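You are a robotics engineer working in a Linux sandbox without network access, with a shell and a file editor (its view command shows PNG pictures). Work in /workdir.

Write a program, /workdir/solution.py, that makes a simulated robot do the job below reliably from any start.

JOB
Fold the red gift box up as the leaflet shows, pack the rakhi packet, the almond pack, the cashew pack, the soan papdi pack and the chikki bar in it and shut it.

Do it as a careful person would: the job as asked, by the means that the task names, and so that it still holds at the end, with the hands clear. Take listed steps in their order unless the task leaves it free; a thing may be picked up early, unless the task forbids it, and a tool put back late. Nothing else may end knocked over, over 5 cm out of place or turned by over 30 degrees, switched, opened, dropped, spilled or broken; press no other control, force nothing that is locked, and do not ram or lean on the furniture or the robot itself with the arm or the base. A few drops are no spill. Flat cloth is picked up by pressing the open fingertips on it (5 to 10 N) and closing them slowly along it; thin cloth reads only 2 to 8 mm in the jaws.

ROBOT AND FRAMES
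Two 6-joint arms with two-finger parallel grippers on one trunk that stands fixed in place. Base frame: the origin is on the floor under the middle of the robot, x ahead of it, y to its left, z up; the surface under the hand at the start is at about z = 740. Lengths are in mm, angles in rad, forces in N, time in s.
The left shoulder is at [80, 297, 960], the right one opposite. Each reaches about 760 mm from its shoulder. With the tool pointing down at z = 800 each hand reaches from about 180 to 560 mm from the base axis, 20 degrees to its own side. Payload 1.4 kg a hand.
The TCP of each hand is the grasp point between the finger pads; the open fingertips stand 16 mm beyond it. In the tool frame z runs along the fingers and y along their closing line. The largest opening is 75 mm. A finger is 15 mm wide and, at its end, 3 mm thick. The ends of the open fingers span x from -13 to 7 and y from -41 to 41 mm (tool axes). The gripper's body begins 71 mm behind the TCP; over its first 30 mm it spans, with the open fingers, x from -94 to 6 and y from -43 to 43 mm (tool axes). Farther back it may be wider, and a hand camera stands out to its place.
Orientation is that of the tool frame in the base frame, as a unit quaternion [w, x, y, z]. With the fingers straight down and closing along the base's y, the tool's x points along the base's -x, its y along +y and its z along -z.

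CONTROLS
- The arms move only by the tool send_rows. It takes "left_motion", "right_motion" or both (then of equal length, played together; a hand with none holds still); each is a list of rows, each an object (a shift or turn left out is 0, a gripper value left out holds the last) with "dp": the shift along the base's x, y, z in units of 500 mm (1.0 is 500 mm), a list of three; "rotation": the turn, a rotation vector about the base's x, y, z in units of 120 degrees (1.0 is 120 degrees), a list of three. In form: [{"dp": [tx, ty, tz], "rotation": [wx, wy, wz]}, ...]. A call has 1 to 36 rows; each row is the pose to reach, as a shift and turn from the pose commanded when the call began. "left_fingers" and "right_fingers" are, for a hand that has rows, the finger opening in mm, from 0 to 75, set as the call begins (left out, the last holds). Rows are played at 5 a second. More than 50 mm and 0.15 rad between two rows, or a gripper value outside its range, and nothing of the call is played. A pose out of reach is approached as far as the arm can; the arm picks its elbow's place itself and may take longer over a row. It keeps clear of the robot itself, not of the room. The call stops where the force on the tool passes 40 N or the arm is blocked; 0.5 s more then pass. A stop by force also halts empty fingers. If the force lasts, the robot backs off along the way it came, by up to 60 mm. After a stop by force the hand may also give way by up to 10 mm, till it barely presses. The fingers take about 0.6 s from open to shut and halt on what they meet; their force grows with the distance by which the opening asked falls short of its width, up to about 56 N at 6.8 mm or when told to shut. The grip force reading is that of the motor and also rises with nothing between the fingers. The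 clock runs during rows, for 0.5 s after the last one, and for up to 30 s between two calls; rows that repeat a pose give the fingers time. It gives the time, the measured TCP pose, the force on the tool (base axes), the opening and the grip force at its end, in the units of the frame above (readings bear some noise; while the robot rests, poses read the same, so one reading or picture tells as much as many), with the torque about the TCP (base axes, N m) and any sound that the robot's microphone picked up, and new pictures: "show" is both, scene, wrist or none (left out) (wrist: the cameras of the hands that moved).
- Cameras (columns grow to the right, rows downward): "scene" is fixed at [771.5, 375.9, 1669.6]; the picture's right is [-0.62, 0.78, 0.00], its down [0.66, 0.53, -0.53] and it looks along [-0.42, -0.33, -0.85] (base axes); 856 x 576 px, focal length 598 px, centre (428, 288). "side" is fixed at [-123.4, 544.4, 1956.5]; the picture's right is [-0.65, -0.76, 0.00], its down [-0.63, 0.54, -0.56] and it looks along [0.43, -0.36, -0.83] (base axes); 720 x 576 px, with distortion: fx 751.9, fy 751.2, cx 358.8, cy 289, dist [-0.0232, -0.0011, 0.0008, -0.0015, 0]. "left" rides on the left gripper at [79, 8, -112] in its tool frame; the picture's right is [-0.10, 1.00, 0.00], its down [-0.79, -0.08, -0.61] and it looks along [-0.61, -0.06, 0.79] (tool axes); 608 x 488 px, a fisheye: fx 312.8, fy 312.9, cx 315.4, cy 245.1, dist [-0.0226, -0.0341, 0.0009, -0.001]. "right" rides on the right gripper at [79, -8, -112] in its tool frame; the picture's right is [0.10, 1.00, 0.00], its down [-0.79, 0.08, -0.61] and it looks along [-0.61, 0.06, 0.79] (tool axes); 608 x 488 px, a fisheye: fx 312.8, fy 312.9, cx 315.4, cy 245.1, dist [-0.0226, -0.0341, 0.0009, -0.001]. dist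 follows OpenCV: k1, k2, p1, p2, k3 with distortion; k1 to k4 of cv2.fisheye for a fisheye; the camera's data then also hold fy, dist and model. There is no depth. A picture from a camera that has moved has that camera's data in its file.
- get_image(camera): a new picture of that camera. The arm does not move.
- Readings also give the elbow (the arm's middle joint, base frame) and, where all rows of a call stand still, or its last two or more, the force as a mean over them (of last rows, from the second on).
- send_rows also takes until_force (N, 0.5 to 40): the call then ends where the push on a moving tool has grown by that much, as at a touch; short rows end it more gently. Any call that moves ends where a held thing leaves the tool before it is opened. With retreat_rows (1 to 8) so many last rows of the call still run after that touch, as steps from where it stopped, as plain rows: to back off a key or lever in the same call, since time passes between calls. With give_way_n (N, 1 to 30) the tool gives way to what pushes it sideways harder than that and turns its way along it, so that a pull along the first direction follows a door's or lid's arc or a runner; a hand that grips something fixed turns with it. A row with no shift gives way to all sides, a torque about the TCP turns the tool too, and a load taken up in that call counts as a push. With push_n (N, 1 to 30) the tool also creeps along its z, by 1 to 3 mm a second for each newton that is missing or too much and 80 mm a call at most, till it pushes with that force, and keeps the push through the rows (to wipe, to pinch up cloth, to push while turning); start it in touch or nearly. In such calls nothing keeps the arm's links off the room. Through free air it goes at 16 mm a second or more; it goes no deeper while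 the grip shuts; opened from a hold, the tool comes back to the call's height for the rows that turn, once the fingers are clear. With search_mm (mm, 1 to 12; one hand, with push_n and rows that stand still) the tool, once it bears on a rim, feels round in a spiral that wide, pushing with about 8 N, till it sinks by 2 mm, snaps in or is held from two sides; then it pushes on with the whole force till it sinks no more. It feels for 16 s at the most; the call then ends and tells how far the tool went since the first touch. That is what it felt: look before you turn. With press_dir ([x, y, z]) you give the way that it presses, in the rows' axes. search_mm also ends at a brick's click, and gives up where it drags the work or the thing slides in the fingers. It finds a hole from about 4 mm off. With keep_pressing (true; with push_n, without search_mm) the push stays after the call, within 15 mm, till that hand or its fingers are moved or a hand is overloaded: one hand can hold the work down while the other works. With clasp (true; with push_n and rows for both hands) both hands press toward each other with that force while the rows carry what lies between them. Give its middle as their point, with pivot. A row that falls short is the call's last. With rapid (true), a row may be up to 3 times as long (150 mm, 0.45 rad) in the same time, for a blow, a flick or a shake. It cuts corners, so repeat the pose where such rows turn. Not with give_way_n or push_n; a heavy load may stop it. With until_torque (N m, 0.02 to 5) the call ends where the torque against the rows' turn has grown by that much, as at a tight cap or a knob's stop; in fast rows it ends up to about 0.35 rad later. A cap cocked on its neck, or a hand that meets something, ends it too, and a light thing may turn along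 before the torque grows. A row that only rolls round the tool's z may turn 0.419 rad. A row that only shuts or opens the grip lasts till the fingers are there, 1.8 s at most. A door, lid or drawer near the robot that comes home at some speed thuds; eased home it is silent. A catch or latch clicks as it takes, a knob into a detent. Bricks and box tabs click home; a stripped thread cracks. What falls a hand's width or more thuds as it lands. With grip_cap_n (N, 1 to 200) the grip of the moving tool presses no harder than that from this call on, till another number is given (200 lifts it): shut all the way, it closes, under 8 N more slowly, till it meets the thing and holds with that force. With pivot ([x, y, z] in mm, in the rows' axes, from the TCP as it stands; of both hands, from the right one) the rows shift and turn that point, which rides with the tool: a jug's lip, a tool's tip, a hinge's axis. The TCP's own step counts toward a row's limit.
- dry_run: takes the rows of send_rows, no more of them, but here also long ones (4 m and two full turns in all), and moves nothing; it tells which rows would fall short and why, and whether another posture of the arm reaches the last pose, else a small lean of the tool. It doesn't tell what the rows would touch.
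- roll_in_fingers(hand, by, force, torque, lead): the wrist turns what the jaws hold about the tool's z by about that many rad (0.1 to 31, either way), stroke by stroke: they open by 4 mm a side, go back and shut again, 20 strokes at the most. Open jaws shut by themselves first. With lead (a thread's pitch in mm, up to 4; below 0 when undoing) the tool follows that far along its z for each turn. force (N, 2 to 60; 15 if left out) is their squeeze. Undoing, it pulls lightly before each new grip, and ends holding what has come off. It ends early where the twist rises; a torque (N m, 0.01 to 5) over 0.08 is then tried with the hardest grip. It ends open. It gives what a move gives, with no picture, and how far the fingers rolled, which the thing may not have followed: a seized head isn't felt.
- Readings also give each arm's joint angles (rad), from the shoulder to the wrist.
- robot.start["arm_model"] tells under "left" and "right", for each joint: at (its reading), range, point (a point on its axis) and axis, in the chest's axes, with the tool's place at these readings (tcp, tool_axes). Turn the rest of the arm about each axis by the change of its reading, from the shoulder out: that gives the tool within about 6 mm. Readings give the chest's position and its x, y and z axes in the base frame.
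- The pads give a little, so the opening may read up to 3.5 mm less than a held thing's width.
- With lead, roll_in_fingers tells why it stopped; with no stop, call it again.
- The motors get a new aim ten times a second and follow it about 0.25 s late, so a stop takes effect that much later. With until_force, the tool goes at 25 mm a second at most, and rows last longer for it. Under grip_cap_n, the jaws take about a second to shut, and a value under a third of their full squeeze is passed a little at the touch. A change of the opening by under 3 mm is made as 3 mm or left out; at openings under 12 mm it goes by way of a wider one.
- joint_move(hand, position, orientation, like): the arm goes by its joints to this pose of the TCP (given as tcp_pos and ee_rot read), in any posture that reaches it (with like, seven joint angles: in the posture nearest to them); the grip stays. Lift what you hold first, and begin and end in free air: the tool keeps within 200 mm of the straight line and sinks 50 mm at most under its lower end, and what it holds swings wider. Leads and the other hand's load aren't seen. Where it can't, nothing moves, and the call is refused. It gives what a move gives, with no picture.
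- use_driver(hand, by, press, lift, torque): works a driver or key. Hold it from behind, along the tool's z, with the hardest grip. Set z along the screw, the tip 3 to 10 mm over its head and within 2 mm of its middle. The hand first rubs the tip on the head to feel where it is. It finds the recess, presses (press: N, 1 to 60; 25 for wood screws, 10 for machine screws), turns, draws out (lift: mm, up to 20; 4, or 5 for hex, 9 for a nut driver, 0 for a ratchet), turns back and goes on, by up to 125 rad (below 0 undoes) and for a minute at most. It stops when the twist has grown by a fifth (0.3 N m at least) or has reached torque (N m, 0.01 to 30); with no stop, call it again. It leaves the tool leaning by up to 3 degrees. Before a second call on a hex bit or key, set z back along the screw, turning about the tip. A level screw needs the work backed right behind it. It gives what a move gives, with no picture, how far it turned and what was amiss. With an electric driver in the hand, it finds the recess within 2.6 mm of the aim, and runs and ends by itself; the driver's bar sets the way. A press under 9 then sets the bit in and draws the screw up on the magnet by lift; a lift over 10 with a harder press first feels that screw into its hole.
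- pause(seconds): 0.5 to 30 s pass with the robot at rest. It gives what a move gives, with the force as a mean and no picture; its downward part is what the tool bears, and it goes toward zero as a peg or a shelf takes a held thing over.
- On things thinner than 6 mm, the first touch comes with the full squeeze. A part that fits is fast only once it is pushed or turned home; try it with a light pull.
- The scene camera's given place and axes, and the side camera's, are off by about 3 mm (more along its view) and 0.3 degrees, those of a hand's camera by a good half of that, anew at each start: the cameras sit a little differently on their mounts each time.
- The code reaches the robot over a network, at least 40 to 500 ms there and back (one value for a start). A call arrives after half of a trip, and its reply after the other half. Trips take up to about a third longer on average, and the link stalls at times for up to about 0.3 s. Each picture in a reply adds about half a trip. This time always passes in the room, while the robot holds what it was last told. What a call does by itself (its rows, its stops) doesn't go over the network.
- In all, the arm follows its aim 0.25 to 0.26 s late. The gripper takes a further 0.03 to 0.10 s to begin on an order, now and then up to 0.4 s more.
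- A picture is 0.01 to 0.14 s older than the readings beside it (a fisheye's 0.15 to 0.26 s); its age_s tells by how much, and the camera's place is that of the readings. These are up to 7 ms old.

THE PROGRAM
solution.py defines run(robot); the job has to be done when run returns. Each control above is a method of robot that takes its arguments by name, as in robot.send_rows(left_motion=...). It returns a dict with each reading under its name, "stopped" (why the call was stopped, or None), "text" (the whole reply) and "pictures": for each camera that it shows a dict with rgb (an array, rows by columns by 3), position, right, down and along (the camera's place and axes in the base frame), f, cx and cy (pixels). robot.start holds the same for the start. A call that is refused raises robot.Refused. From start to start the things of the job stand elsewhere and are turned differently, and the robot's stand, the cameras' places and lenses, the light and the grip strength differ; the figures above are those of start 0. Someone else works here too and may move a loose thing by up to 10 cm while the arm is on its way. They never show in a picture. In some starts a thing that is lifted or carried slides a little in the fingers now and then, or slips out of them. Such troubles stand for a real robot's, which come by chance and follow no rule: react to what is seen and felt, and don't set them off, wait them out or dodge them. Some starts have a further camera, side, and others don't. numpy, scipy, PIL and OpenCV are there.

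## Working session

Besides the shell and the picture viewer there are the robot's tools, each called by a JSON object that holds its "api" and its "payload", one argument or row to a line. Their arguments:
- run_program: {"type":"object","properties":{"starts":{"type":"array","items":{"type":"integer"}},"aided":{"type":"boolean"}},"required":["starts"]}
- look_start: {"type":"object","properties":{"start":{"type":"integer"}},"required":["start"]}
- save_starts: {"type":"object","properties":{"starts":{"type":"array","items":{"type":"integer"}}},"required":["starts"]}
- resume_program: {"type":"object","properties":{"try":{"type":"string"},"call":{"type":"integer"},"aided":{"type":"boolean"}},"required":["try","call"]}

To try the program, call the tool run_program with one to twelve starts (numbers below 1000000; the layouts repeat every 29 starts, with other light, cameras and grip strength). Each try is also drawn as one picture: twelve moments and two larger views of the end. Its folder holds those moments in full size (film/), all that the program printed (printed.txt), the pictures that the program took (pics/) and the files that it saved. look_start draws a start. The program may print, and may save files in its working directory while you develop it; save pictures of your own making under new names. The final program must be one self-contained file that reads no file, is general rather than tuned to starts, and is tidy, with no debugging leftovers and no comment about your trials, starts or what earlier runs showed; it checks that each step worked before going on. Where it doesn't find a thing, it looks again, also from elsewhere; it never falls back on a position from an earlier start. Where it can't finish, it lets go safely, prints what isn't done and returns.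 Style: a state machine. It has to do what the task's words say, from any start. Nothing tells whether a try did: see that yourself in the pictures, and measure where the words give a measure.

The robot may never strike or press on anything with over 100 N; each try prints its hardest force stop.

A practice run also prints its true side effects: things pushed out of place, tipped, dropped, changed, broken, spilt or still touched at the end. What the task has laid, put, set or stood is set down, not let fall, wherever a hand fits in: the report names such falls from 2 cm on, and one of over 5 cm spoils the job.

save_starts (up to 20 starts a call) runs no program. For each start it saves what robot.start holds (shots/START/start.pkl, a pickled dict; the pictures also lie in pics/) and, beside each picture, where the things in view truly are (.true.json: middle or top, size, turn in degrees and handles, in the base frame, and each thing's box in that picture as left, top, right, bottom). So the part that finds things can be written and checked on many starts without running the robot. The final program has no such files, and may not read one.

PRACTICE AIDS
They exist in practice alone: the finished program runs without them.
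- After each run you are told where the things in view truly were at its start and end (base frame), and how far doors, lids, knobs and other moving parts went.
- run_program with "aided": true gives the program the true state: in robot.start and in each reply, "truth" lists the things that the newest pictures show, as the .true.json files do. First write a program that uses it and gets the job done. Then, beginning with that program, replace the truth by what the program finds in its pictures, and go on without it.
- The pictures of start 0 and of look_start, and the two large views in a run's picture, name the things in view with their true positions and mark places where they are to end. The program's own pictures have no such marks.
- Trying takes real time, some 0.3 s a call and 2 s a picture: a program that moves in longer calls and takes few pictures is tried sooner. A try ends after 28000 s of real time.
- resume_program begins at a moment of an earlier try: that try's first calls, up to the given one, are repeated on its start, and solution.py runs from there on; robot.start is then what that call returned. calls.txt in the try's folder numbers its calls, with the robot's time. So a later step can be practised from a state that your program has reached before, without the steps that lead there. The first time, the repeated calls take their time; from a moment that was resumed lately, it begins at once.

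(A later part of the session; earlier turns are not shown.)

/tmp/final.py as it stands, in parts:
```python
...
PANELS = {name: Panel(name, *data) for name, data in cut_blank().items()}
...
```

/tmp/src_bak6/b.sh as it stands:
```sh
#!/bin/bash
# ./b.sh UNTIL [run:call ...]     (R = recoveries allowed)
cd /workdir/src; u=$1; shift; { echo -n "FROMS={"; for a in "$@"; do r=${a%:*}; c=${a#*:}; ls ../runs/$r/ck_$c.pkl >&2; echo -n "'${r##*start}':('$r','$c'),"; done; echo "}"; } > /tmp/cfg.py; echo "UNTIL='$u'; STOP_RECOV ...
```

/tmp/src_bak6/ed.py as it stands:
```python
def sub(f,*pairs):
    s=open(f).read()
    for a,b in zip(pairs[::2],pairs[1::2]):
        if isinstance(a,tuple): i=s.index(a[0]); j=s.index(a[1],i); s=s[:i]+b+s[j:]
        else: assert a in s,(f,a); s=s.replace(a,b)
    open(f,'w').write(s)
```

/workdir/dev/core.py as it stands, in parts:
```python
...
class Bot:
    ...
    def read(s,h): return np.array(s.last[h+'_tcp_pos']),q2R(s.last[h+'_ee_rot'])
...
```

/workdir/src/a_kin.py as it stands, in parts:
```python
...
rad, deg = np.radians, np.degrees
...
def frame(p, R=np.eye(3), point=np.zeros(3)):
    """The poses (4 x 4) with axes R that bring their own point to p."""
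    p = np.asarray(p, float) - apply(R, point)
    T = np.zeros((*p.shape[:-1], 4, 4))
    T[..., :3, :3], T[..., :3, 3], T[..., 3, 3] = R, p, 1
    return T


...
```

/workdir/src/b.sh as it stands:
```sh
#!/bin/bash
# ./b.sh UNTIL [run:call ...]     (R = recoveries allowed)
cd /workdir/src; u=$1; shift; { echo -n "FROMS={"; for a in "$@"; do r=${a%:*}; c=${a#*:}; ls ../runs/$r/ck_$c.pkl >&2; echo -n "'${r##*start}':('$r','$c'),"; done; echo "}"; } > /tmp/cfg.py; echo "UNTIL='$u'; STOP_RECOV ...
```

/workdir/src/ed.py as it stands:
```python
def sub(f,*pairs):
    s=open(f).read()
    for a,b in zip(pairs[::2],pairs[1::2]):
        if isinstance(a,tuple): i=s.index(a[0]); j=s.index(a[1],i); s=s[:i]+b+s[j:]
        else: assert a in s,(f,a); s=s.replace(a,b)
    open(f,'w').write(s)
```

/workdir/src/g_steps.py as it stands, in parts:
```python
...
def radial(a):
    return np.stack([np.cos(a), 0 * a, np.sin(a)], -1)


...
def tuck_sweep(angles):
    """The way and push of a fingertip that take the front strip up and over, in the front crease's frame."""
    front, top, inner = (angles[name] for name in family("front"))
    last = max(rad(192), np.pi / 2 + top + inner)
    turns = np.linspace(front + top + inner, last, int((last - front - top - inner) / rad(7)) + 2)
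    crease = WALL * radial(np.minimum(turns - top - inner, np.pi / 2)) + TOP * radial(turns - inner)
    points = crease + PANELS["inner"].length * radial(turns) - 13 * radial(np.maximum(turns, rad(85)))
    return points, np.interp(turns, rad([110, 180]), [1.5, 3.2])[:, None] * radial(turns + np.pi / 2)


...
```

View /tmp/a.png

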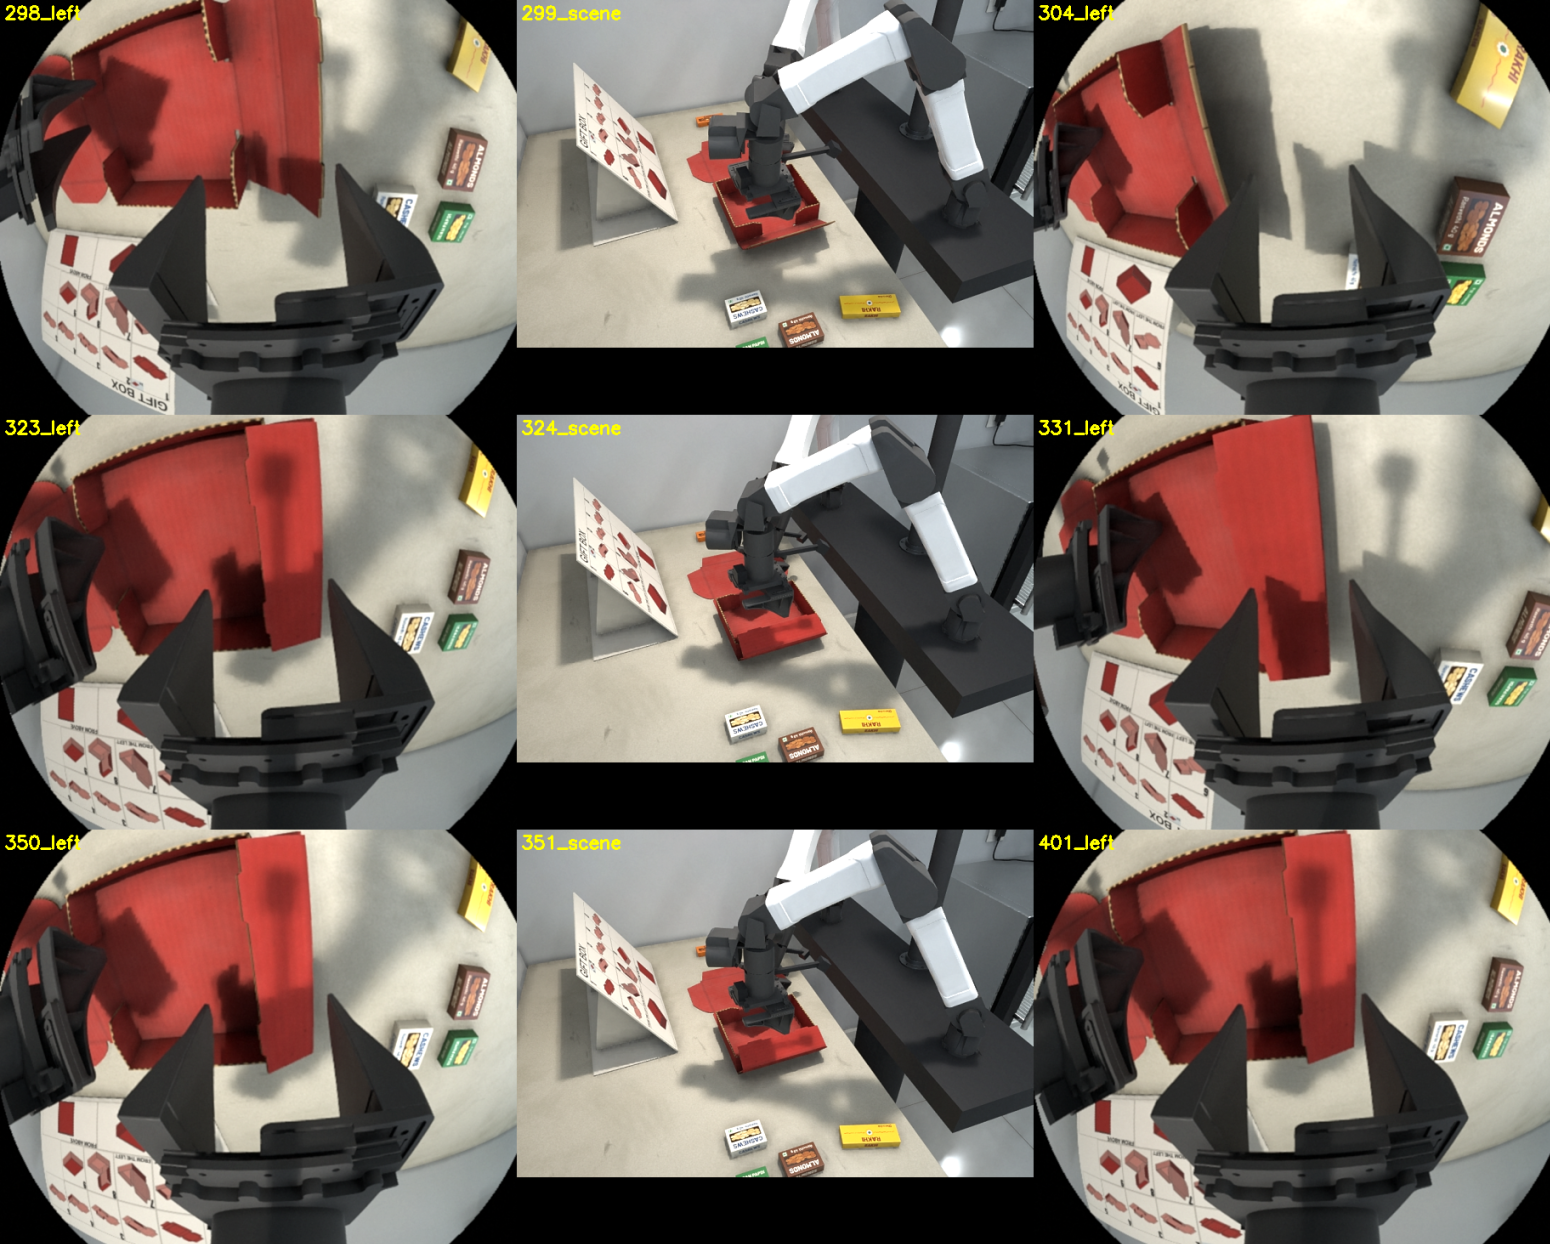

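```bash
cd /workdir/runs; grep -n "TUCK" 071_start1000/out.txt | cut -c1-100; awk '/FOLD THE FRONT/{p=1} p' 071_start1000/out.txt | grep -v "settle\|scan\|TRAIL" | cut -c1-230 | head -60; echo; awk '/TUCK IN/{p=1} p' 071_start1009/out.txt | grep -v "settle\|scan\|TRAIL" | cut -c1-230 | head -20
```

```text
305:271 t=545 TUCK IN THE FRONT  left score 1.96 at [  -0. -214.   72.] z [0.01, -0.24, -0.97] x [-1
334:295 t=587 TUCK IN THE FRONT  left score 1.96 at [  -0. -127.   94.] z [0.01, -0.24, -0.97] x [-1
362:320 t=623 TUCK IN THE FRONT  left score 1.96 at [  -0. -121.   90.] z [0.01, -0.24, -0.97] x [-1
389:344 t=659 TUCK IN THE FRONT  left score 1.96 at [  -0. -128.   94.] z [0.01, -0.24, -0.97] x [-1
257 t=522 FOLD THE FRONT  left score 1.86 at [ -18. -173.   22.] z [0.01, -0.17, -0.98] x [-1.0, -0.1, 0.0] | right score 1.07 at [36. 52. 20.] z [0.22, 0.45, -0.87] x [-0.4, -0.8, -0.5] gap 36
259 see right 135/146  [ 1.1 -1.6] 0.4 top=5/2 inner=8/13
260   press right 20 [-1.1 -0.3 23.3]
261 see left 107/121  [ 2.2 -1.5] 0.5 inner=9/13
264   hook [105.  -14.   -3.4] aim [108.3 -18.   -1.2] w 75.0 g 1.4 F [4. 0. 2.] tr 14 0.04 inner=13 side+=89 fore+=88 fore-=88 [388.0, 25.0, 741.0] -177.0 
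265   sweep [ 71.3 -14.4  59.8] aim [ 74.5 -18.   64.1] w 75.0 g 1.3 F [ 3.  1. -2.] tr 16 0.05 front=27 top=10 inner=28 side+=89 fore+=88 fore-=88 [388.0, 25.0, 741.0] -177.0 
266   sweep [  4.2 -14.1  94.8] aim [  6.5 -18.   94.9] w 75.0 g 0.8 F [ 3.  3. -0.] tr 11 0.03 front=73 top=9 inner=25 side+=89 fore+=88 fore-=88 [389.0, 25.0, 741.0] -177.0 
269 see left 164/177  [ 1.1 -1.5] 0.5 inner=10/15
270 see scene 101/108  [ 1.1 -1. ] 0.3 inner=10/15
271 see side 211/211  [ 1.1 -1.8] 0.2 inner=10/15
271 CK FRONT [390.  23.] -177 front=35 top=5 inner=10 side+=89 fore+=87 aft+=88 wing+=11 side-=87 fore-=87 aft-=87
271 t=545 TUCK IN THE FRONT  left score 1.96 at [  -0. -214.   72.] z [0.01, -0.24, -0.97] x [-1.0, -0.1, 0.0] | right score 1.19 at [23. 71. 20.] z [0.46, 0.2, -0.87] x [-0.8, -0.3, -0.5] gap 41
273 see right 178/189  [ 1.1 -1.7] 0.3 inner=11/15
274   press right 18 [-2.3 -3.1 22.8]
275 see left 92/103  [ 1.1 -1.7] 0.3 inner=11/15
276   sweep [ 3.2  1.2 98.3] aim [ 2.8 -0.  97.8] w 51.7 g 0.1 F [2. 1. 0.] tr 8 0.01 front=77 top=7 inner=22 side+=89 fore+=89 fore-=88 [389.0, 25.0, 741.0] -177.0 
277   sweep [-35.1   1.2  83.2] aim [-36.4   0.   80.4] w 51.7 g 0.1 F [4. 4. 4.] tr 11 0.01 front=90 top=16 inner=37 side+=89 fore+=90 fore-=90 [389.0, 25.0, 741.0] -177.0 
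278   sweep [-41.2   0.1  44.6] aim [-44.7   0.   44.9] w 51.9 g 0.3 F [-0.  0.  5.] tr 19 0.06 front=90 top=28 inner=79 side+=89 fore+=90 fore-=90 [389.0, 25.0, 741.0] -177.0 
279   down [-41.8   1.2  34.1] aim [-44.   0.  36.] w 44.9 g 0.0 F [0. 1. 3.] tr 14 0.05 front=90 top=27 inner=94 side+=89 fore+=90 fore-=90 [389.0, 25.0, 741.0] -177.0 
280   down [-32.5   1.8  26.3] aim [-34.   0.  28.] w 35.5 g 0.8 F [1. 1. 4.] tr 12 0.03 front=88 top=26 inner=111 side+=89 fore+=89 fore-=89 [389.0, 25.0, 741.0] -177.0 
281   down [-32.5   0.8  12.3] aim [-34.   0.  16.] w 35.3 g 1.3 F [1. 1. 2.] tr 10 0.02 front=89 top=21 inner=123 side+=89 fore+=90 fore-=90 [389.0, 25.0, 741.0] -177.0 
282   down [-32.2   0.7  -0.1] aim [-34.   0.   5.] w 35.3 g 2.3 F [0. 0. 3.] tr 12 0.03 front=88 top=20 inner=123 side+=89 fore+=90 fore-=90 [389.0, 25.0, 741.0] -177.0 
283   down [-10.5   0.4  -0.3] aim [-8.  0.  6.] w 20.4 g 24.1 F [ 0.  1. -2.] tr 8 0.02 front=90 top=33 inner=131 side+=89 fore+=90 fore-=90 [389.0, 25.0, 741.0] -177.0 
284   down [-16.5   1.5   0.6] aim [-19.4   0.    8. ] w 17.8 g 32.8 F [8. 3. 4.] tr 10 0.06 front=91 top=40 inner=128 side+=89 fore+=90 fore-=90 [389.0, 25.0, 743.0] -177.0 
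285   down [-15.4   0.9  11.8] aim [-16.8   0.    8. ] w 18.1 g 33.7 F [10.  4.  8.] tr 23 0.07 front=91 top=43 inner=127 side+=90 fore+=90 fore-=90 [389.0, 24.0, 749.0] -177.0 
286 HEARD stopped in row 5 (left hand): the held thing left the tool; the commanded pose is now the measured one
286 STOP stopped in row 5 (left hand): the held thing left the tool; the commanded pose is now the measured one []
286   trail [[11.73, 0.03]]
287   down [-9.  -0.7 -1.4] aim [-8.  0.  8.] w 16.2 g 7.4 F [-3. -3.  8.] tr 19 0.05 front=90 top=45 inner=125 side+=90 fore+=90 fore-=90 [389.0, 25.0, 741.0] -177.0 
288   down [-8.8 -0.5 -2.1] aim [-8.  0.  6.] w 16.0 g 7.5 F [-2. -1. 13.] tr 35 0.07 front=90 top=45 inner=125 side+=90 fore+=90 fore-=90 [389.0, 25.0, 741.0] -177.0 
289   down [-9.3  0.6  1.6] aim [-8.  0.  8.] w 16.0 g 6.4 F [-2. -3. -3.] tr 7 0.01 front=90 top=46 inner=125 side+=90 fore+=90 fore-=90 [389.0, 25.0, 742.0] -177.0 
290   down [-32.    0.4  10.7] aim [-34.   0.  14.] w 66.1 g 0.3 F [-2. -2. -1.] tr 6 0.02 front=62 top=24 inner=74 side+=89 fore+=88 fore-=88 [388.0, 30.0, 742.0] -177.0 
293 see left 79/91  [ 2.6 -3.5] -0.0 front=95/52 top=90/24 inner=90/74
294 see scene 93/111  [ 2.5 -3. ] -0.1 front=95/52 top=90/24 inner=90/74
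295 see side 147/159  [ 2.3 -2.3] -0.1 front=95/52 top=90/24 inner=90/74
295 CK FRONT [390.  28.] -177 front=49 top=48 inner=50 side+=88 fore+=90 aft+=88 wing+=11 side-=87 fore-=90 aft-=87
295 t=587 TUCK IN THE FRONT  left score 1.96 at [  -0. -127.   94.] z [0.01, -0.24, -0.97] x [-1.0, -0.1, 0.0] | right score 1.24 at [23. 71. 20.] z [0.46, 0.2, -0.87] x [-0.8, -0.3, -0.5] gap 41
296 resync left [ 0.6  2.2 -2.7]
297 resync right [-2.6 -1.7 -2. ]
299 see right 160/171  [ 2.1 -2.1] -0.0 top=48/24 inner=51/74
300   press right 18 [ 0.2 -2.3 21.1]
301 see left 87/96  [ 2.1 -2.1] -0.0 top=47/24 inner=52/74
303   sweep [-12.3   2.1  59.3] aim [-13.4   0.   66. ] w 52.1 g 0.0 F [2. 4. 2.] tr 5 0.01 front=60 top=26 inner=83 side+=89 fore+=88 fore-=88 [388.0, 30.0, 741.0] -177.0 
304   sweep [-27.6   2.9  49.6] aim [-34.1   0.   58.1] w 52.1 g 0.0 F [2. 3. 2.] tr 7 0.01 front=69 top=28 inner=90 side+=89 fore+=88 fore-=90 [388.0, 30.0, 741.0] -177.0 
305   sweep [-35.    2.9  41.5] aim [-43.2   0.   49.3] w 52.1 g 0.0 F [1. 0. 2.] tr 9 0.02 front=76 top=29 inner=94 side+=90 fore+=89 fore-=90 [388.0, 30.0, 741.0] -177.0 
306   down [-38.2   3.1  31.9] aim [-44.   0.  36.] w 45.1 g 0.2 F [ 1. -1.  3.] tr 13 0.03 front=82 top=29 inner=100 side+=90 fore+=89 fore-=89 [388.0, 30.0, 741.0] -177.0 
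307   down [-30.5   3.1  23. ] aim [-34.  -0.  28.] w 34.6 g 0.7 F [2. 3. 4.] tr 11 0.03 front=86 top=32 inner=110 side+=89 fore+=89 fore-=89 [388.0, 30.0, 741.0] -177.0 
308   down [-31.5   2.4  10.4] aim [-34.  -0.  16.] w 34.9 g 2.0 F [1. 2. 4.] tr 11 0.02 front=88 top=33 inner=114 side+=89 fore+=89 fore-=89 [388.0, 30.0, 741.0] -177.0 
309   down [-32.    1.9   0.5] aim [-34.  -0.   5.] w 34.6 g 1.3 F [ 0. -0.  3.] tr 15 0.03 front=87 top=32 inner=114 side+=89 fore+=89 fore-=89 [388.0, 30.0, 741.0] -177.0 
310   down [-7.3  1.3 -0. ] aim [-8. -0.  6.] w 13.9 g 20.9 F [-3. -3. -4.] tr 5 0.01 front=91 top=46 inner=127 side+=90 fore+=90 fore-=90 [388.0, 30.0, 741.0] -177.0 
311   down [-9.1  2.2  2. ] aim [-12.9  -0.    8. ] w 9.7 g 31.7 F [10.  6.  5.] tr 14 0.04 front=91 top=57 inner=122 side+=90 fore+=90 fore-=90 [389.0, 30.0, 743.0] -177.0 
312   down [-5.5  0.7 -1. ] aim [-8. -0.  8.] w 9.7 g 5.2 F [-2. -2.  3.] tr 11 0.01 front=90 top=59 inner=120 side+=90 fore+=90 fore-=90 [389.0, 30.0, 741.0] -177.0 
313   down [-5.1  0.9 -2.7] aim [-8. -0.  6.] w 9.7 g 5.2 F [ 0.  0. 13.] tr 35 0.06 front=90 top=59 inner=120 side+=90 fore+=90 fore-=90 [389.0, 30.0, 741.0] -177.0 
314   down [-5.7  1.7 -0.2] aim [-8. -0.  8.] w 9.7 g 4.9 F [ 1.  3. -4.] tr 7 0.01 front=90 top=59 inner=120 side+=90 fore+=90 fore-=90 [389.0, 30.0, 741.0] -177.0 
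315   down [-33.7   0.   10.5] aim [-34.  -0.  14.] w 65.5 g 0.2 F [-1. -1. -2.] tr 4 0.01 front=59 top=32 inner=74 side+=89 fore+=88 fore-=88 [389.0, 30.0, 741.0] -177.0 
318 see left 72/80  [ 1.2 -2.2] -0.2 front=90/52 top=90/32 inner=90/74
319 see scene 100/109  [ 1.6 -1.9] -0.2 front=89/52 top=90/32 inner=90/74
320 see side 147/152  [ 1.6 -1.9] -0.1 front=88/52 top=90/32 inner=90/74
320 CK FRONT [391.  28.] -177 front=49 top=52 inner=54 side+=88 fore+=90 aft+=87 wing+=11 side-=87 fore-=90 aft-=86
320 t=623 TUCK IN THE FRONT  left score 1.96 at [  -0. -121.   90.] z [0.01, -0.24, -0.97] x [-1.0, -0.1, 0.0] | right score 1.24 at [23. 71. 20.] z [0.46, 0.19, -0.87] x [-0.8, -0.3, -0.5] gap 41

213 t=452 TUCK IN THE FRONT  left score 1.96 at [  -0. -222.   64.] z [0.01, -0.24, -0.97] x [-1.0, -0.0, 0.0] | right score 1.12 at [22. 72. 20.] z [0.37, 0.34, -0.87] x [-0.6, -0.6, -0.5] gap 39
215 see right 148/173  [1.5 0.1] -0.3 
216   press right 18 [ 0.1  0.9 19.4]
217 see left 88/98  [1.6 0.1] -0.4 
218   sweep [ 9.6  1.5 99.1] aim [10.7  0.  97.9] w 51.9 g 0.1 F [3. 2. 0.] tr 7 0.02 front=76 top=6 inner=15 side+=88 fore+=88 fore-=89 [385.0, 24.0, 741.0] -177.0 
219   sweep [-36.3   1.4  84.9] aim [-36.2   0.   80.8] w 51.9 g 0.1 F [3. 2. 5.] tr 12 0.01 front=90 top=23 inner=26 side+=88 fore+=90 fore-=90 [385.0, 24.0, 741.0] -177.0 
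220   sweep [-46.1   0.1  46.3] aim [-44.8   0.   44.7] w 52.3 g 1.0 F [-1.  1.  4.] tr 22 0.07 front=89 top=73 inner=27 side+=88 fore+=90 fore-=90 [385.0, 24.0, 741.0] -177.0 
221   down [-43.3   1.4  34.3] aim [-44.   0.  36.] w 44.9 g 0.3 F [3. 2. 4.] tr 13 0.04 front=89 top=91 inner=26 side+=89 fore+=91 fore-=91 [385.0, 24.0, 741.0] -177.0 
222 HEARD stopped in row 2 (left hand): the held thing left the tool; the commanded pose is now the measured one
222 STOP stopped in row 2 (left hand): the held thing left the tool; the commanded pose is now the measured one []
222   trail [[15.82, 0.04]]
223   down [-34.4   1.6  28.7] aim [-34.   0.  28.] w 34.7 g 2.5 F [-0. -1.  7.] tr 17 0.03 front=88 top=97 inner=33 side+=90 fore+=90 fore-=90 [385.0, 24.0, 741.0] -177.0 
224   down [-34.7   0.8  17.8] aim [-34.   0.  16.] w 34.7 g 1.5 F [1. 2. 5.] tr 16 0.02 front=88 top=97 inner=45 side+=90 fore+=90 fore-=90 [385.0, 24.0, 741.0] -177.0 
225   down [-34.4  -0.7   4.4] aim [-34.   0.   5.] w 34.7 g 1.9 F [1. 3. 4.] tr 16 0.03 front=89 top=97 inner=53 side+=90 fore+=90 fore-=90 [385.0, 24.0, 741.0] -177.0 
226   down [-12.8  -1.7   2.6] aim [-8.  0.  6.] w 19.1 g 21.1 F [-3. -3. -2.] tr 8 0.03 front=89 top=79 inner=90 side+=90 fore+=90 fore-=90 [385.0, 24.0, 743.0] -178.0 
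227   down [-15.4  -2.2   1.8] aim [-18.1   0.    8. ] w 9.8 g 30.7 F [5. 1. 6.] tr 12 0.03 front=90 top=71 inner=109 side+=90 fore+=90 fore-=90 [386.0, 23.0, 743.0] -178.0 
228   down [-10.1  -3.3  -1. ] aim [-8.  0.  8.] w 9.0 g 24.4 F [-2. -2.  5.] tr 10 0.02 front=90 top=72 inner=109 side+=90 fore+=90 fore-=90 [386.0, 22.0, 741.0] -178.0 
229   down [-6.6  1.   2.1] aim [-8.  0.  8.] w 12.9 g 0.0 F [ 0. -0. -0.] tr 7 0.02 front=90 top=70 inner=108 side+=90 fore+=90 fore-=90 [384.0, 26.0, 742.0] -178.0 
230   down [-6.8  0.4  1.3] aim [-8.  0.  8.] w 10.9 g 7.7 F [-0.  0.  6.] tr 14 0.02 front=90 top=70 inner=109 side+=90 fore+=90 fore-=90 [384.0, 26.0, 741.0] -178.0 
231   down [-6.5  0.6 -1.9] aim [-8.  0.  6.] w 10.9 g 7.5 F [ 1.  1. 12.] tr 32 0.04 front=90 top=70 inner=109 side+=90 fore+=90 fore-=90 [384.0, 26.0, 741.0] -178.0 
```

```bash
cd /workdir/runs; awk '/DRAW THE SOAN/{p=1} p' 071_start1009/out.txt | grep -v "scan" | cut -c1-230 | head -70
```

```text
394 t=797 DRAW THE SOAN PAPDI PACK NEARER  left score 1.47 at [-297. -217.   34.] z [0.69, 0.2, -0.69] x [-0.7, -0.2, -0.7] 
395 see left 0/0  [ 1.4 -0.8] 0.1 
395   confirm soan papdi pack [1.5 0.8 1.2] 0.52
395   seen [ 2.2 -8.1 44.8] aim [ 0.6 -8.9 43.8] w 14.4 g 0.1 F [-2.  2.  1.] tr 5 0.01  [387.0, 49.0, 741.0] -178.0 err [2.8 1.1 0.2] -0 tilt 0
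396    settle left [0.1 0.5 0.7] [ 0.1 -0.4  0.7 -0.7 -0.2 -0.1]
398   drawn [-30.5 125.7 -11.6] aim [-20.5 108.1  10. ] w 14.4 g 0.0 F [ 2. -5. -0.] tr 35 0.12  [387.0, 49.0, 741.0] -178.0 err [2.8 1.1 0.2] -0 tilt 0
399 see left 0/0  [ 1.4 -0.8] 0.1 
400 see scene 157/161  [ 1.4 -0.8] 0.1 
401 see side 59/61  [ 1.4 -0.8] 0.1 
401 find_pack soan papdi pack [661.7 290.  751. ] 0.47 0.37
401 CK PACK [388.  48.] -178 front=86 top=89 inner=90 back=18 flap=78 side+=89 fore+=89 aft+=89 wing+=91 side-=89 fore-=90 aft-=85 wing-=95
401 t=811 DRAW THE SOAN PAPDI PACK NEARER  left score 1.72 at [-284. -226.   36.] z [0.69, 0.2, -0.69] x [-0.7, -0.2, -0.7] 
402 see left 0/0  [ 1.4 -0.8] 0.1 
402   confirm soan papdi pack [14.8 -9.3 -0.8] 0.49
403 see scene 144/147  [ 1.4 -0.8] 0.1 
404 see side 62/67  [ 1.4 -0.8] 0.1 
404   confirm soan papdi pack [14.1 -9.3 -0.8] 0.51
404   seen [ 6.9 -2.5 47. ] aim [ 7.1 -2.6 45.8] w 14.4 g 0.1 F [3. 1. 0.] tr 6 0.02  [387.0, 49.0, 741.0] -178.0 err [ 1.8 -0.3  0.2] -0 tilt 0
404 CK PACK [388.  48.] -178 front=86 top=89 inner=90 back=18 flap=78 side+=89 fore+=89 aft+=90 wing+=91 side-=89 fore-=90 aft-=85 wing-=95
404 t=816 DRAW THE SOAN PAPDI PACK NEARER  left score 1.54 at [-298. -216.   36.] z [0.69, 0.2, -0.69] x [-0.7, -0.2, -0.7] 
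405 see left 0/0  [ 1.4 -0.8] 0.1 
405   confirm soan papdi pack [0.  0.8 0. ] 0.52
405   seen [-10.7  -0.9  46.1] aim [-10.2  -1.3  45. ] w 14.4 g 0.0 F [6. 3. 0.] tr 6 0.02  [387.0, 49.0, 741.0] -178.0 err [1.8 0.4 0.2] -0 tilt 0
406    settle left [ 0.6 -0.6  1.5] [ 0.  -0.5  1.  -1.2 -0.2  0. ]
408 STOP stopped in row 7 (left hand): the force on the tool passed its limit at 40 N (the readings are from after the stop); the commanded pose is now the measured one []
408   trail [[106.06, 0.15]]
408 TROUBLE stopped in row 7 (left hand): the force on the tool passed its limit at 40 N (the readings are from after the stop); the commanded pose is now the measured one 
408 CK PACK [388.  48.] -178 front=86 top=89 inner=90 back=18 flap=78 side+=89 fore+=89 aft+=90 wing+=91 side-=89 fore-=90 aft-=85 wing-=95
414 resync left [-3.8  0.8 -4.6]
416 resync right [-0.  -0.   0.1]
417 see left 124/128  [-0.5 -1.2] 0.4 
418 see left 86/96  [ 0.4 -0.5] 0.4 
419 see left 78/87  [ 0.3 -0.7] 0.4 
420 see right 136/151  [-0.1 -0.7] 0.3 
421 see right 109/114  [ 0.4 -1.1] 0.3 
422 see right 127/129  [ 0.3 -1. ] 0.3 
423 see scene 158/161  [ 0.6 -0.9] 0.2 
424 see side 56/57  [ 0.7 -0.8] 0.2 
424 find_pack soan papdi pack [676.  281.7 748.2] 0.5 0.58
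424 find_pack chikki bar [ 611.4 -353.3  746.5] 0.7 0.54
424 CK PACK [388.  48.] -178 front=86 top=89 inner=90 back=18 lid=-2 flap=78 side+=89 fore+=89 aft+=88 wing+=92 side-=88 fore-=90 aft-=83 wing-=95
424 t=850 DRAW THE SOAN PAPDI PACK NEARER  left score 1.44 at [-299. -217.   34.] z [0.69, 0.2, -0.69] x [-0.7, -0.2, -0.7] 
426 see left 0/0  [ 0.7 -0.8] 0.2 
426   confirm soan papdi pack [ 0.  -1.3  2. ] 0.52
426   seen [ 2.2 -9.8 46.5] aim [ 3.1 -9.1 43. ] w 14.4 g 0.2 F [-1.  2.  1.] tr 7 0.01  [387.0, 49.0, 741.0] -178.0 err [ 2.  -0.7  0.2] -0 tilt 0
427    settle left [ 1.8 -0.9  5. ] [ 0.  -0.3 -0.5  0.3 -0.3  0.2]
428    settle left [1.9 0.5 3.6] [ 0.  -0.3  0.  -0.3  0.2  0. ]
431   drawn [-29.4 126.7 -12.5] aim [-20.7 108.   10. ] w 14.4 g 0.9 F [ 1. -4.  3.] tr 42 0.13  [387.0, 49.0, 741.0] -178.0 err [ 2.  -1.7  0.2] -0 tilt 0
432 see left 0/0  [ 0.7 -0.8] 0.2 
433 see scene 158/161  [ 0.8 -0.8] 0.2 
434 see side 60/61  [ 0.8 -0.8] 0.2 
434 find_pack soan papdi pack [664.5 288.3 750.2] 0.48 0.38
434 CK PACK [388.  48.] -178 front=86 top=89 inner=90 back=18 lid=-2 flap=78 side+=89 fore+=89 aft+=88 wing+=92 side-=88 fore-=90 aft-=83 wing-=95
434 t=869 DRAW THE SOAN PAPDI PACK NEARER  left score 1.67 at [-288. -224.   36.] z [0.69, 0.2, -0.69] x [-0.7, -0.2, -0.7] 
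435 see left 0/0  [ 0.8 -0.8] 0.2 
435   confirm soan papdi pack [13.5 -7.2 -0.8] 0.49
436 see scene 145/147  [ 0.9 -0.7] 0.2 
437 see side 63/67  [ 1.  -0.7] 0.2 
437   confirm soan papdi pack [12.  -7.2  0. ] 0.5
437   seen [ 3.8 -2.4 47.5] aim [ 4.2 -1.9 45. ] w 14.4 g 0.1 F [5. 3. 0.] tr 8 0.01  [387.0, 49.0, 741.0] -178.0 err [ 2.5 -0.9  0.2] -0 tilt 0
437 CK PACK [388.  48.] -178 front=86 top=89 inner=90 back=18 lid=-2 flap=78 side+=89 fore+=89 aft+=88 wing+=92 side-=88 fore-=90 aft-=83 wing-=95
437 t=876 DRAW THE SOAN PAPDI PACK NEARER  left score 1.54 at [-299. -216.   36.] z [0.69, 0.2, -0.69] x [-0.7, -0.2, -0.7] 
438 see left 0/0  [ 1.  -0.7] 0.2 
438   confirm soan papdi pack [ 1.5 -0.6 -0.8] 0.52
438   seen [-8.8 -2.6 49.2] aim [-8.2 -1.7 45.8] w 14.4 g 0.1 F [3. 1. 0.] tr 9 0.01  [387.0, 49.0, 741.0] -178.0 err [ 4.  -1.5 -0.5] -0 tilt 0
439    settle left [1.2 0.5 3.6] [ 0.2 -0.3 -0.2  0.2 -0.4 -0. ]
440    settle left [-0.3 -0.3  0. ] [ 0.   0.  -0.1  0.3 -0.2 -0. ]
442   drawn [125.9  30.3 -11.3] aim [107.8  21.8  10. ] w 14.4 g 0.3 F [-4. -0.  2.] tr 38 0.12  [387.0, 49.0, 741.0] -178.0 err [ 36.  -20.5 -17.5] -2 tilt 90
443 see left 0/0  [ 1.  -0.7] 0.2 
444 see scene 158/161  [ 1.  -0.7] 0.2 
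```

```bash
cd /workdir/src; cat c_carton.py | sed -n 1,131p; cat > /tmp/st.py <<'E'
import glob,re
for f in sorted(glob.glob('/workdir/runs/0[5-7]*/out.txt')):
    L=open(f).read().split('\n')
    for i,l in enumerate(L):
        if 'TUCK IN' in l and ' t=' in l:
            B=[]
            for m in L[i+1:]:
                if ' CK ' in m: break
                B.append(m)
            g=lambda m:(re.search(r'top=(\d+)',m) or [0,'-'])[1]+'/'+(re.search(r'inner=(\d+)',m) or [0,'-'])[1]
            S=[m for m in B if ' sweep [' in m]; D=[m for m in B if ' down [' in m]
            if len(D)>3: print(f.split('/')[3][:3],f.split('start')[1][:-8].ljust(4),' '.join(g(m) for m in S),'|',g(D[3]),g(D[4]),'|',g(D[-3]),re.search(r' w (\S+)',D[-3])[1],g(D[-1]),re.search(r'front=(\d+)',D[-1])[1])
E
python3 /tmp/st.py | sort -k2,2n -s | awk '{a[$2]=a[$2] "\n" $0; b[$2]=$0} END{for(k in b) print b[k]}' | sort -k2,2n
```

```text
from b_cam import *  #DEV
# ---------------------------------------------------------------- the carton
# Box frame: origin on the table under the middle of the floor, y toward the lid.

CARD = 2.8
WALL = 53.1
TOP = 6.7


def mirrored(half):
    return half + [(-x, y) for x, y in half[::-1]]


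def cut_blank():
    """For each panel: its parent, its outline, the middle of its crease and the way from there to its free edge."""
    tab = [(39.5, -198.3), (40.5, -201.3), (71.5, -201.3), (72.5, -198.3)]
    panels = {
        "floor": (None, mirrored([(101.5, -86.6), (101.5, 86.5)]), None, None),
        "front": ("floor", mirrored([(102.5, -139.7), (102.5, -86.6)]), (0, -86.6), (0, -1)),
        "top": ("front", mirrored([(99, -146.4), (99.5, -139.7)]), (0, -139.7), (0, -1)),
        "inner": ("top", mirrored(tab + [(96, -198.3), (99, -146.4)]), (0, -146.4), (0, -1)),
        "back": ("floor", mirrored([(101.3, 86.5), (101.3, 139.5)]), (0, 86.5), (0, 1)),
        "lid": ("back", mirrored([(97.2, 139.5), (97.2, 302.7)]), (0, 139.5), (0, 1)),
        "flap": ("lid", mirrored([(93, 302.7), (80.5, 347.6)]), (0, 302.7), (0, 1)),
    }
    side = [(101.5, -83.3), (154.7, -83.3), (154.7, 83.3), (101.5, 83.3)]
    ear = [(105, 83.3), (152.8, 83.3), (152.8, 124), (143.3, 143.6), (105, 143.6)]
    wing = [(97.2, 146), (104, 147.3), (112, 152.3), (121, 160.5), (131, 174), (142.2, 195), (142.2, 278.5),
            (97.2, 296.5)]
    for s, sign in ((1, "+"), (-1, "-")):
        panels["side" + sign] = ("floor", np.multiply(side, (s, 1)), (s * 101.5, 0), (s, 0))
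        for e, name in ((-1, "fore"), (1, "aft")):
            panels[name + sign] = ("side" + sign, np.multiply(ear, (s, e)), (s * 128.9, e * 83.3), (0, e))
        panels["wing" + sign] = ("lid", np.multiply(wing, (s, 1)), (s * 97.2, 236), (s, 0))
    return panels


class Panel:
    def __init__(self, name, parent, outline, crease, way):
        self.name, self.parent, self.outline = name, parent, np.array(outline, float)
        low, high = self.outline.min(0), self.outline.max(0)
        self.middle, self.half = np.append((low + high) / 2, 0), np.append(high - low, CARD) / 2
        corners = np.pad(self.outline, ((0, 0), (0, 1)))
        self.rim = np.vstack([np.linspace(a, b, int(norm(b - a) / 25) + 1, endpoint=False)
                              for a, b in zip(corners, np.roll(corners, -1, 0))])
        self.mask = np.zeros((1200, 700), "u1")
        cv2.fillPoly(self.mask, [np.round((self.outline + [175, 220]) * 32).astype("i4")], 1, shift=4)
        if parent:
            way = np.append(way, 0.0)
            self.crease = frame(np.append(crease, 0), np.c_[way, np.cross(Z, way), Z])
            self.length = ((self.outline - crease) @ way[:2]).max() - 3 * (name == "inner")  # less its tabs

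    def covers(self, points):
        i = np.clip(np.round((points[:, :2] + [175, 220]) * 2), 0, [699, 1199]).astype(int)
        return self.mask[i[:, 1], i[:, 0]] > 0


PANELS = {name: Panel(name, *data) for name, data in cut_blank().items()}
NAMES = list(PANELS)
FOLDS = NAMES[1:]
SLOT = np.array([(39.5, -82.2), (39.5, -77.6), (72.5, -77.6), (72.5, -82.2)])


def lineage(name):
    return [name] + lineage(PANELS[name].parent) if name else []


def family(name):
    return [other for other in NAMES if name in lineage(other)]


def cut_edges(step=5.0):
    """Points along the blank's cut edges: panel number, place, outward normal."""
    rows = []
    loops = [(i, panel.outline, 1) for i, panel in enumerate(PANELS.values())]
    for i, loop, outward in loops + [(0, SLOT * (s, 1), -1) for s in (1, -1)]:
        after = np.roll(loop, -1, 0)
        hand = outward * np.sign(np.sum(loop[:, 0] * after[:, 1] - loop[:, 1] * after[:, 0]))
        for a, b in zip(loop, after):
            count = int(norm(b - a) / step)
            normal = unit(b - a)[::-1] * (hand, -hand)
            rows += [(i, *(a + (b - a) * (k + 0.5) / count), 0, *normal, 0) for k in range(count)]
    rows = np.array(rows)
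    beyond = rows[:, 1:4] + rows[:, 4:]
    free = ~np.any([p.covers(beyond) & (rows[:, 0] != i) for i, p in enumerate(PANELS.values())], 0)
    return rows[free, 0].astype(int), rows[free, 1:4], rows[free, 4:]


EDGE_PANEL, EDGE_POINT, EDGE_NORMAL = cut_edges()
MOVES_WITH = np.array([[fold in lineage(name) for fold in FOLDS] for name in NAMES])


def panel_frames(box, angles):
    """For each panel the pose that takes its points on the flat blank into the room."""
    frames = {"floor": shifted(box, Z * CARD / 2)}
    for name in FOLDS:
        crease = PANELS[name].crease
        fold = frame(crease[:3, 3], about(crease[:3, 1], -angles[name]), crease[:3, 3])
        frames[name] = frames[PANELS[name].parent] @ fold
    return frames


def card_depth(frames, eye, rays):
    """How far each ray goes till it meets the carton."""
    depth = np.full(len(rays), np.inf)
    for name, T in frames.items():
        start, way = local(T, eye), rays @ T[:3, :3]
        face = np.sign(start[2]) * CARD / 2
        t = np.clip((face - start[2]) / np.where(abs(way[:, 2]) < 1e-6, 1e-6, way[:, 2]), -1, 1e4)
        meets = (t > 0) & (t < depth) & PANELS[name].covers(start + way * t[:, None])
        depth[meets] = t[meets]
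    return depth


def rest_angle(folded):
    """Where a crease springs back to after it has been folded that far."""
    return 0.58 * np.maximum(folded - rad(12), 0)


def crease_moment(name, angle, rest):
    """What it takes (N mm) to hold a crease at an angle; a side bears on its ears when it is folded far over."""
    width = 2 * abs(PANELS[name].crease[:3, 1]) @ PANELS[name].half
    strain = np.clip(angle - np.maximum(rest, rest_angle(angle)), 0, None) + rad(7)
    return width * strain + ("side" in name) * 1750 * np.clip(angle - rad(136), 0, rad(24))


def panel_boxes(frames, names):
    """The panels as boxes: pose and half size."""
    return [(frames[name] @ frame(PANELS[name].middle), PANELS[name].half) for name in names]


051 29   7/18 18/31 68/32 | 98/51 80/86 | 81/99 9.8 80/99 90
056 30   11/14 25/24 79/24 | 97/54 71/103 | 80/100 9.4 80/99 90
056 31   13/10 30/19 77/19 | 98/49 78/88 | 83/98 9.4 82/97 90
059 32   9/14 24/25 76/25 | 97/53 75/96 | 79/102 9.0 79/100 90
061 33   9/16 24/27 72/28 | 97/52 75/93 | 80/100 9.5 80/99 90
054 34   10/13 27/24 79/24 | 97/53 75/96 | 79/101 9.6 79/100 90
059 35   6/17 20/30 68/32 | 97/54 74/95 | 81/100 9.7 81/98 90
056 36   6/16 22/28 69/30 | 97/51 74/95 | 81/99 9.6 81/98 90
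059 38   11/13 29/24 72/25 | 97/53 77/93 | 78/103 9.4 78/101 90
059 39   7/18 19/30 64/32 | 97/50 76/93 | 82/98 9.7 82/97 90
056 40   6/15 21/26 72/28 | 98/51 82/84 | 82/98 9.8 82/97 90
059 42   7/19 20/32 69/33 | 97/54 80/86 | 81/99 9.9 81/98 90
056 43   7/15 24/27 75/27 | 97/53 70/102 | 81/100 9.7 80/99 90
059 44   7/15 26/27 76/28 | 98/53 70/102 | 80/101 9.6 79/100 90
061 45   8/15 23/27 73/27 | 97/52 86/78 | 82/99 9.7 82/98 90
059 46   8/18 18/30 67/34 | 97/52 83/83 | 82/98 9.7 82/98 90
061 47   6/18 18/32 66/33 | 97/53 77/90 | 82/99 9.6 81/98 90
059 48   7/17 20/30 68/32 | 97/53 80/86 | 82/98 9.6 82/97 90
056 49   8/16 21/28 70/29 | 98/52 78/90 | 81/99 9.7 81/98 90
061 50   7/16 22/30 70/31 | 97/53 72/99 | 81/100 9.6 81/98 90
061 51   8/18 19/30 68/32 | 97/52 78/90 | 82/99 9.6 82/98 90
061 52   5/16 24/29 70/30 | 98/50 82/83 | 82/98 9.7 82/97 90
061 53   8/17 24/28 73/29 | 97/53 76/92 | 82/99 9.8 82/98 90
061 54   9/15 27/26 76/26 | 97/53 70/103 | 80/100 9.6 80/99 90
061 55   7/19 25/32 74/33 | 97/53 77/92 | 78/102 8.8 78/101 90
061 56   11/11 32/21 82/20 | 98/52 77/92 | 70/109 10.8 70/109 90
068 57   6/19 18/33 65/36 | 97/53 80/88 | 82/99 9.6 81/98 90
068 58   11/14 25/24 76/25 | 97/53 75/93 | 81/99 9.2 81/98 90
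069 59   7/17 24/30 73/30 | 97/55 76/92 | 80/100 9.2 80/99 90
069 60   10/13 28/24 77/24 | 98/51 70/103 | 81/100 9.4 81/98 90
069 61   8/21 17/35 62/40 | 97/53 78/89 | 82/98 9.9 82/97 90
068 62   7/16 24/28 72/29 | 97/54 69/105 | 80/100 9.5 80/100 90
068 63   6/15 25/27 74/28 | 98/52 78/89 | 80/100 9.6 80/99 90
069 64   6/17 18/30 67/32 | 97/55 77/91 | 80/100 9.8 80/99 90
068 65   7/16 21/28 72/29 | 97/53 71/103 | 78/102 8.6 78/101 90
068 66   9/16 23/27 75/27 | 97/54 70/108 | 75/105 9.5 77/102 90
068 67   9/15 26/27 74/27 | 98/52 79/88 | 81/100 9.6 81/98 90
069 68   9/15 25/26 75/27 | 98/52 71/102 | 80/100 9.4 80/99 90
068 69   7/18 21/30 71/31 | 97/53 69/108 | 80/101 9.6 80/100 90
068 70   9/16 24/28 72/29 | 97/54 71/100 | 80/100 9.6 80/99 90
069 71   8/18 22/30 68/32 | 97/53 78/91 | 74/106 9.3 76/103 90
069 72   12/11 32/20 80/20 | 98/51 84/82 | 81/99 9.2 81/98 90
069 73   7/18 19/30 67/33 | 97/51 83/82 | 82/99 9.6 82/98 90
069 74   6/16 26/28 74/28 | 97/52 74/96 | 82/99 9.8 82/98 90
069 75   8/16 22/29 71/30 | 97/52 81/84 | 82/98 9.5 82/97 90
068 78   8/15 20/27 72/27 | 97/53 72/100 | 81/99 9.7 81/98 90
069 83   7/16 24/27 73/28 | 98/50 86/78 | 82/98 9.4 82/97 90
069 95   9/16 24/27 72/28 | 97/52 70/104 | 80/100 9.6 80/99 90
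071 1000 24/81 27/90 28/92 | 33/114 48/126 | 59/120 9.4 31/74 59
071 1009 6/15 23/26 73/27 | 97/53 79/90 | 70/109 10.9 70/109 90
```

```bash
cd /workdir/runs; awk '/PRY UP THE INNER/{p=1} /PRY UP THE [SW]/{p=0} /FOLD THE/{p=0} p' 071_start1000/out.txt | grep -v "settle\|scan\|TRAIL" | cut -c1-200 | head -40; for f in 06[89]*/out.txt; do grep -A8 "FOLD THE FRONT" $f | grep hook | grep -o "top=[0-9]*\|inner=[0-9]*" | tr '\n' ' '; echo -n "| "; done
```

```text
85 t=150 PRY UP THE INNER  left score 1.52 at [  17. -170.   17.] z [0.0, -0.05, -1.0] x [-1.0, -0.0, 0.0] 
86 see left 141/151  [ 0.6 -2.2] -0.2 
87 see left 145/161  [ 0.6 -2.1] -0.2 
88   land [59.1 18.2 -5.2] aim [57.9 18.  -1.4] w 70.3 g 0.0 F [-1.  2. 10.] tr 20 0.04  [399.0, 22.0, 742.0] -177.0 
90   seat [54.5 18.5 -6.4] aim [53.7 18.3 -4.8] w 60.3 g 4.8 F [ 0. -0. 25.] tr 47 0.08  [399.0, 24.0, 742.0] -177.0 
92   nip [55.3 20.6 -7.3] aim [54.1 18.5 -6.4] w 59.4 g 11.5 F [-1. -0. 28.] tr 56 0.14  [399.0, 24.0, 742.0] -177.0 
93   lean 14 [-5.9 19.  -4.1] aim [-4.  18.1 -4.2] w 59.0 g 9.1 F [ 2.  1. 28.] tr 51 0.08 top=7 inner=6 [399.0, 24.0, 742.0] -177.0 
94   lean 29 [-6.8 18.7 -3.6] aim [-4.  18.1 -4.2] w 58.0 g 11.7 F [ 1.  1. 27.] tr 59 0.07 top=14 inner=14 [399.0, 24.0, 742.0] -177.0 
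95   lean 44 [-6.6 19.5 -4.6] aim [-4.  18.1 -4.2] w 54.2 g 6.5 F [ 1.  2. 27.] tr 79 0.19 top=15 inner=26 [399.0, 24.0, 742.0] -177.0 
97 see left 116/125  [-0.3 -2.6] -0.4 
97 CK SIDES [399.  20.] -177 top=2 inner=6
245 t=495 PRY UP THE INNER  left score -0.02 at [  15. -169.   19.] z [0.21, -0.02, -0.98] x [-1.0, -0.1, -0.2] 
246 see left 143/151  [ 2.1 -0.7] 0.5 
247 see left 120/130  [ 2.  -0.7] 0.5 
248   land [61.  21.7 -4.3] aim [57.9 18.  -1.4] w 70.6 g 0.1 F [ 1. -0.  8.] tr 25 0.07 inner=7 [389.0, 23.0, 742.0] -177.0 
250   seat [55.  22.2 -5.6] aim [53.9 21.5 -4.2] w 59.0 g 3.8 F [ 1.  0. 24.] tr 60 0.16 inner=7 [388.0, 25.0, 742.0] -177.0 
252   nip [56.6 25.3 -7.2] aim [54.2 22.2 -5.5] w 57.5 g 14.8 F [ 0.  1. 28.] tr 68 0.20 inner=6 [388.0, 25.0, 742.0] -177.0 
253   lean 14 [-3.7 24.9 -3.9] aim [-2.9 22.  -3.1] w 56.9 g 11.7 F [ 2.  1. 28.] tr 54 0.13 top=6 inner=15 [388.0, 25.0, 742.0] -177.0 
254   lean 29 [-5.8 23.1 -3.1] aim [-2.9 22.  -3.1] w 54.8 g 8.8 F [ 1.  0. 27.] tr 51 0.07 top=12 inner=23 [388.0, 25.0, 742.0] -177.0 
255   lean 44 [-5.9 23.3 -4.9] aim [-2.9 22.  -3.1] w 51.9 g 11.8 F [ 1. -0. 26.] tr 66 0.16 top=11 inner=37 [389.0, 25.0, 742.0] -177.0 
257 see left 131/138  [ 1.9 -1.2] 0.5 top=5/2 inner=8/13
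257 CK FRONT [391.  24.] -176 top=5 inner=8 side+=89 fore+=88 aft+=89 wing+=11 side-=87 fore-=87 aft-=88
inner=11 | top=4 inner=6 | inner=8 | inner=8 | inner=8 | top=2 inner=7 | top=3 inner=8 | inner=9 | top=3 inner=9 | top=2 inner=8 | inner=9 | top=3 inner=6 | top=2 inner=12 | inner=10 | top=2 inner=7 | inner=9 | top=5 inner=4 | inner=9 | inner=8 | top=2 inner=9 | inner=8 | top=2 inner=8 | 
```

```bash
cd /workdir/src; cat > /tmp/e.py <<'E'
from ed import sub
sub('g_steps.py','''    points = crease + PANELS["inner"].length * radial(turns) - 13 * radial(np.maximum(turns, rad(85)))
    return points, np.interp(turns, rad([110, 180]), [1.5, 3.2])[:, None] * radial(turns + np.pi / 2)
''','''    depth = np.interp(turns, rad([120, 175]), [26, 13])[:, None]
    points = crease + PANELS["inner"].length * radial(turns) - depth * radial(np.maximum(turns, rad(85)))
    return points, np.interp(turns, rad([100, 130, 180]), [1.5, 3, 3.2])[:, None] * radial(turns + np.pi / 2)
''','''    """The way and push of a fingertip that take the front strip up and over, in the front crease's frame."""
''','''    """The way and push of a fingertip that take the front strip up and over, in the front crease's frame.

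    The fingertip starts low on the inner wall and slides toward its edge, so that the wall top's crease gives first.
    """
''')
E
./pp /tmp/e.py; R=5 ./b.sh FLAPS 071_start1000:271
```

```text
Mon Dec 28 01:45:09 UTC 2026../runs/071_start1000/ck_271.pkl
```

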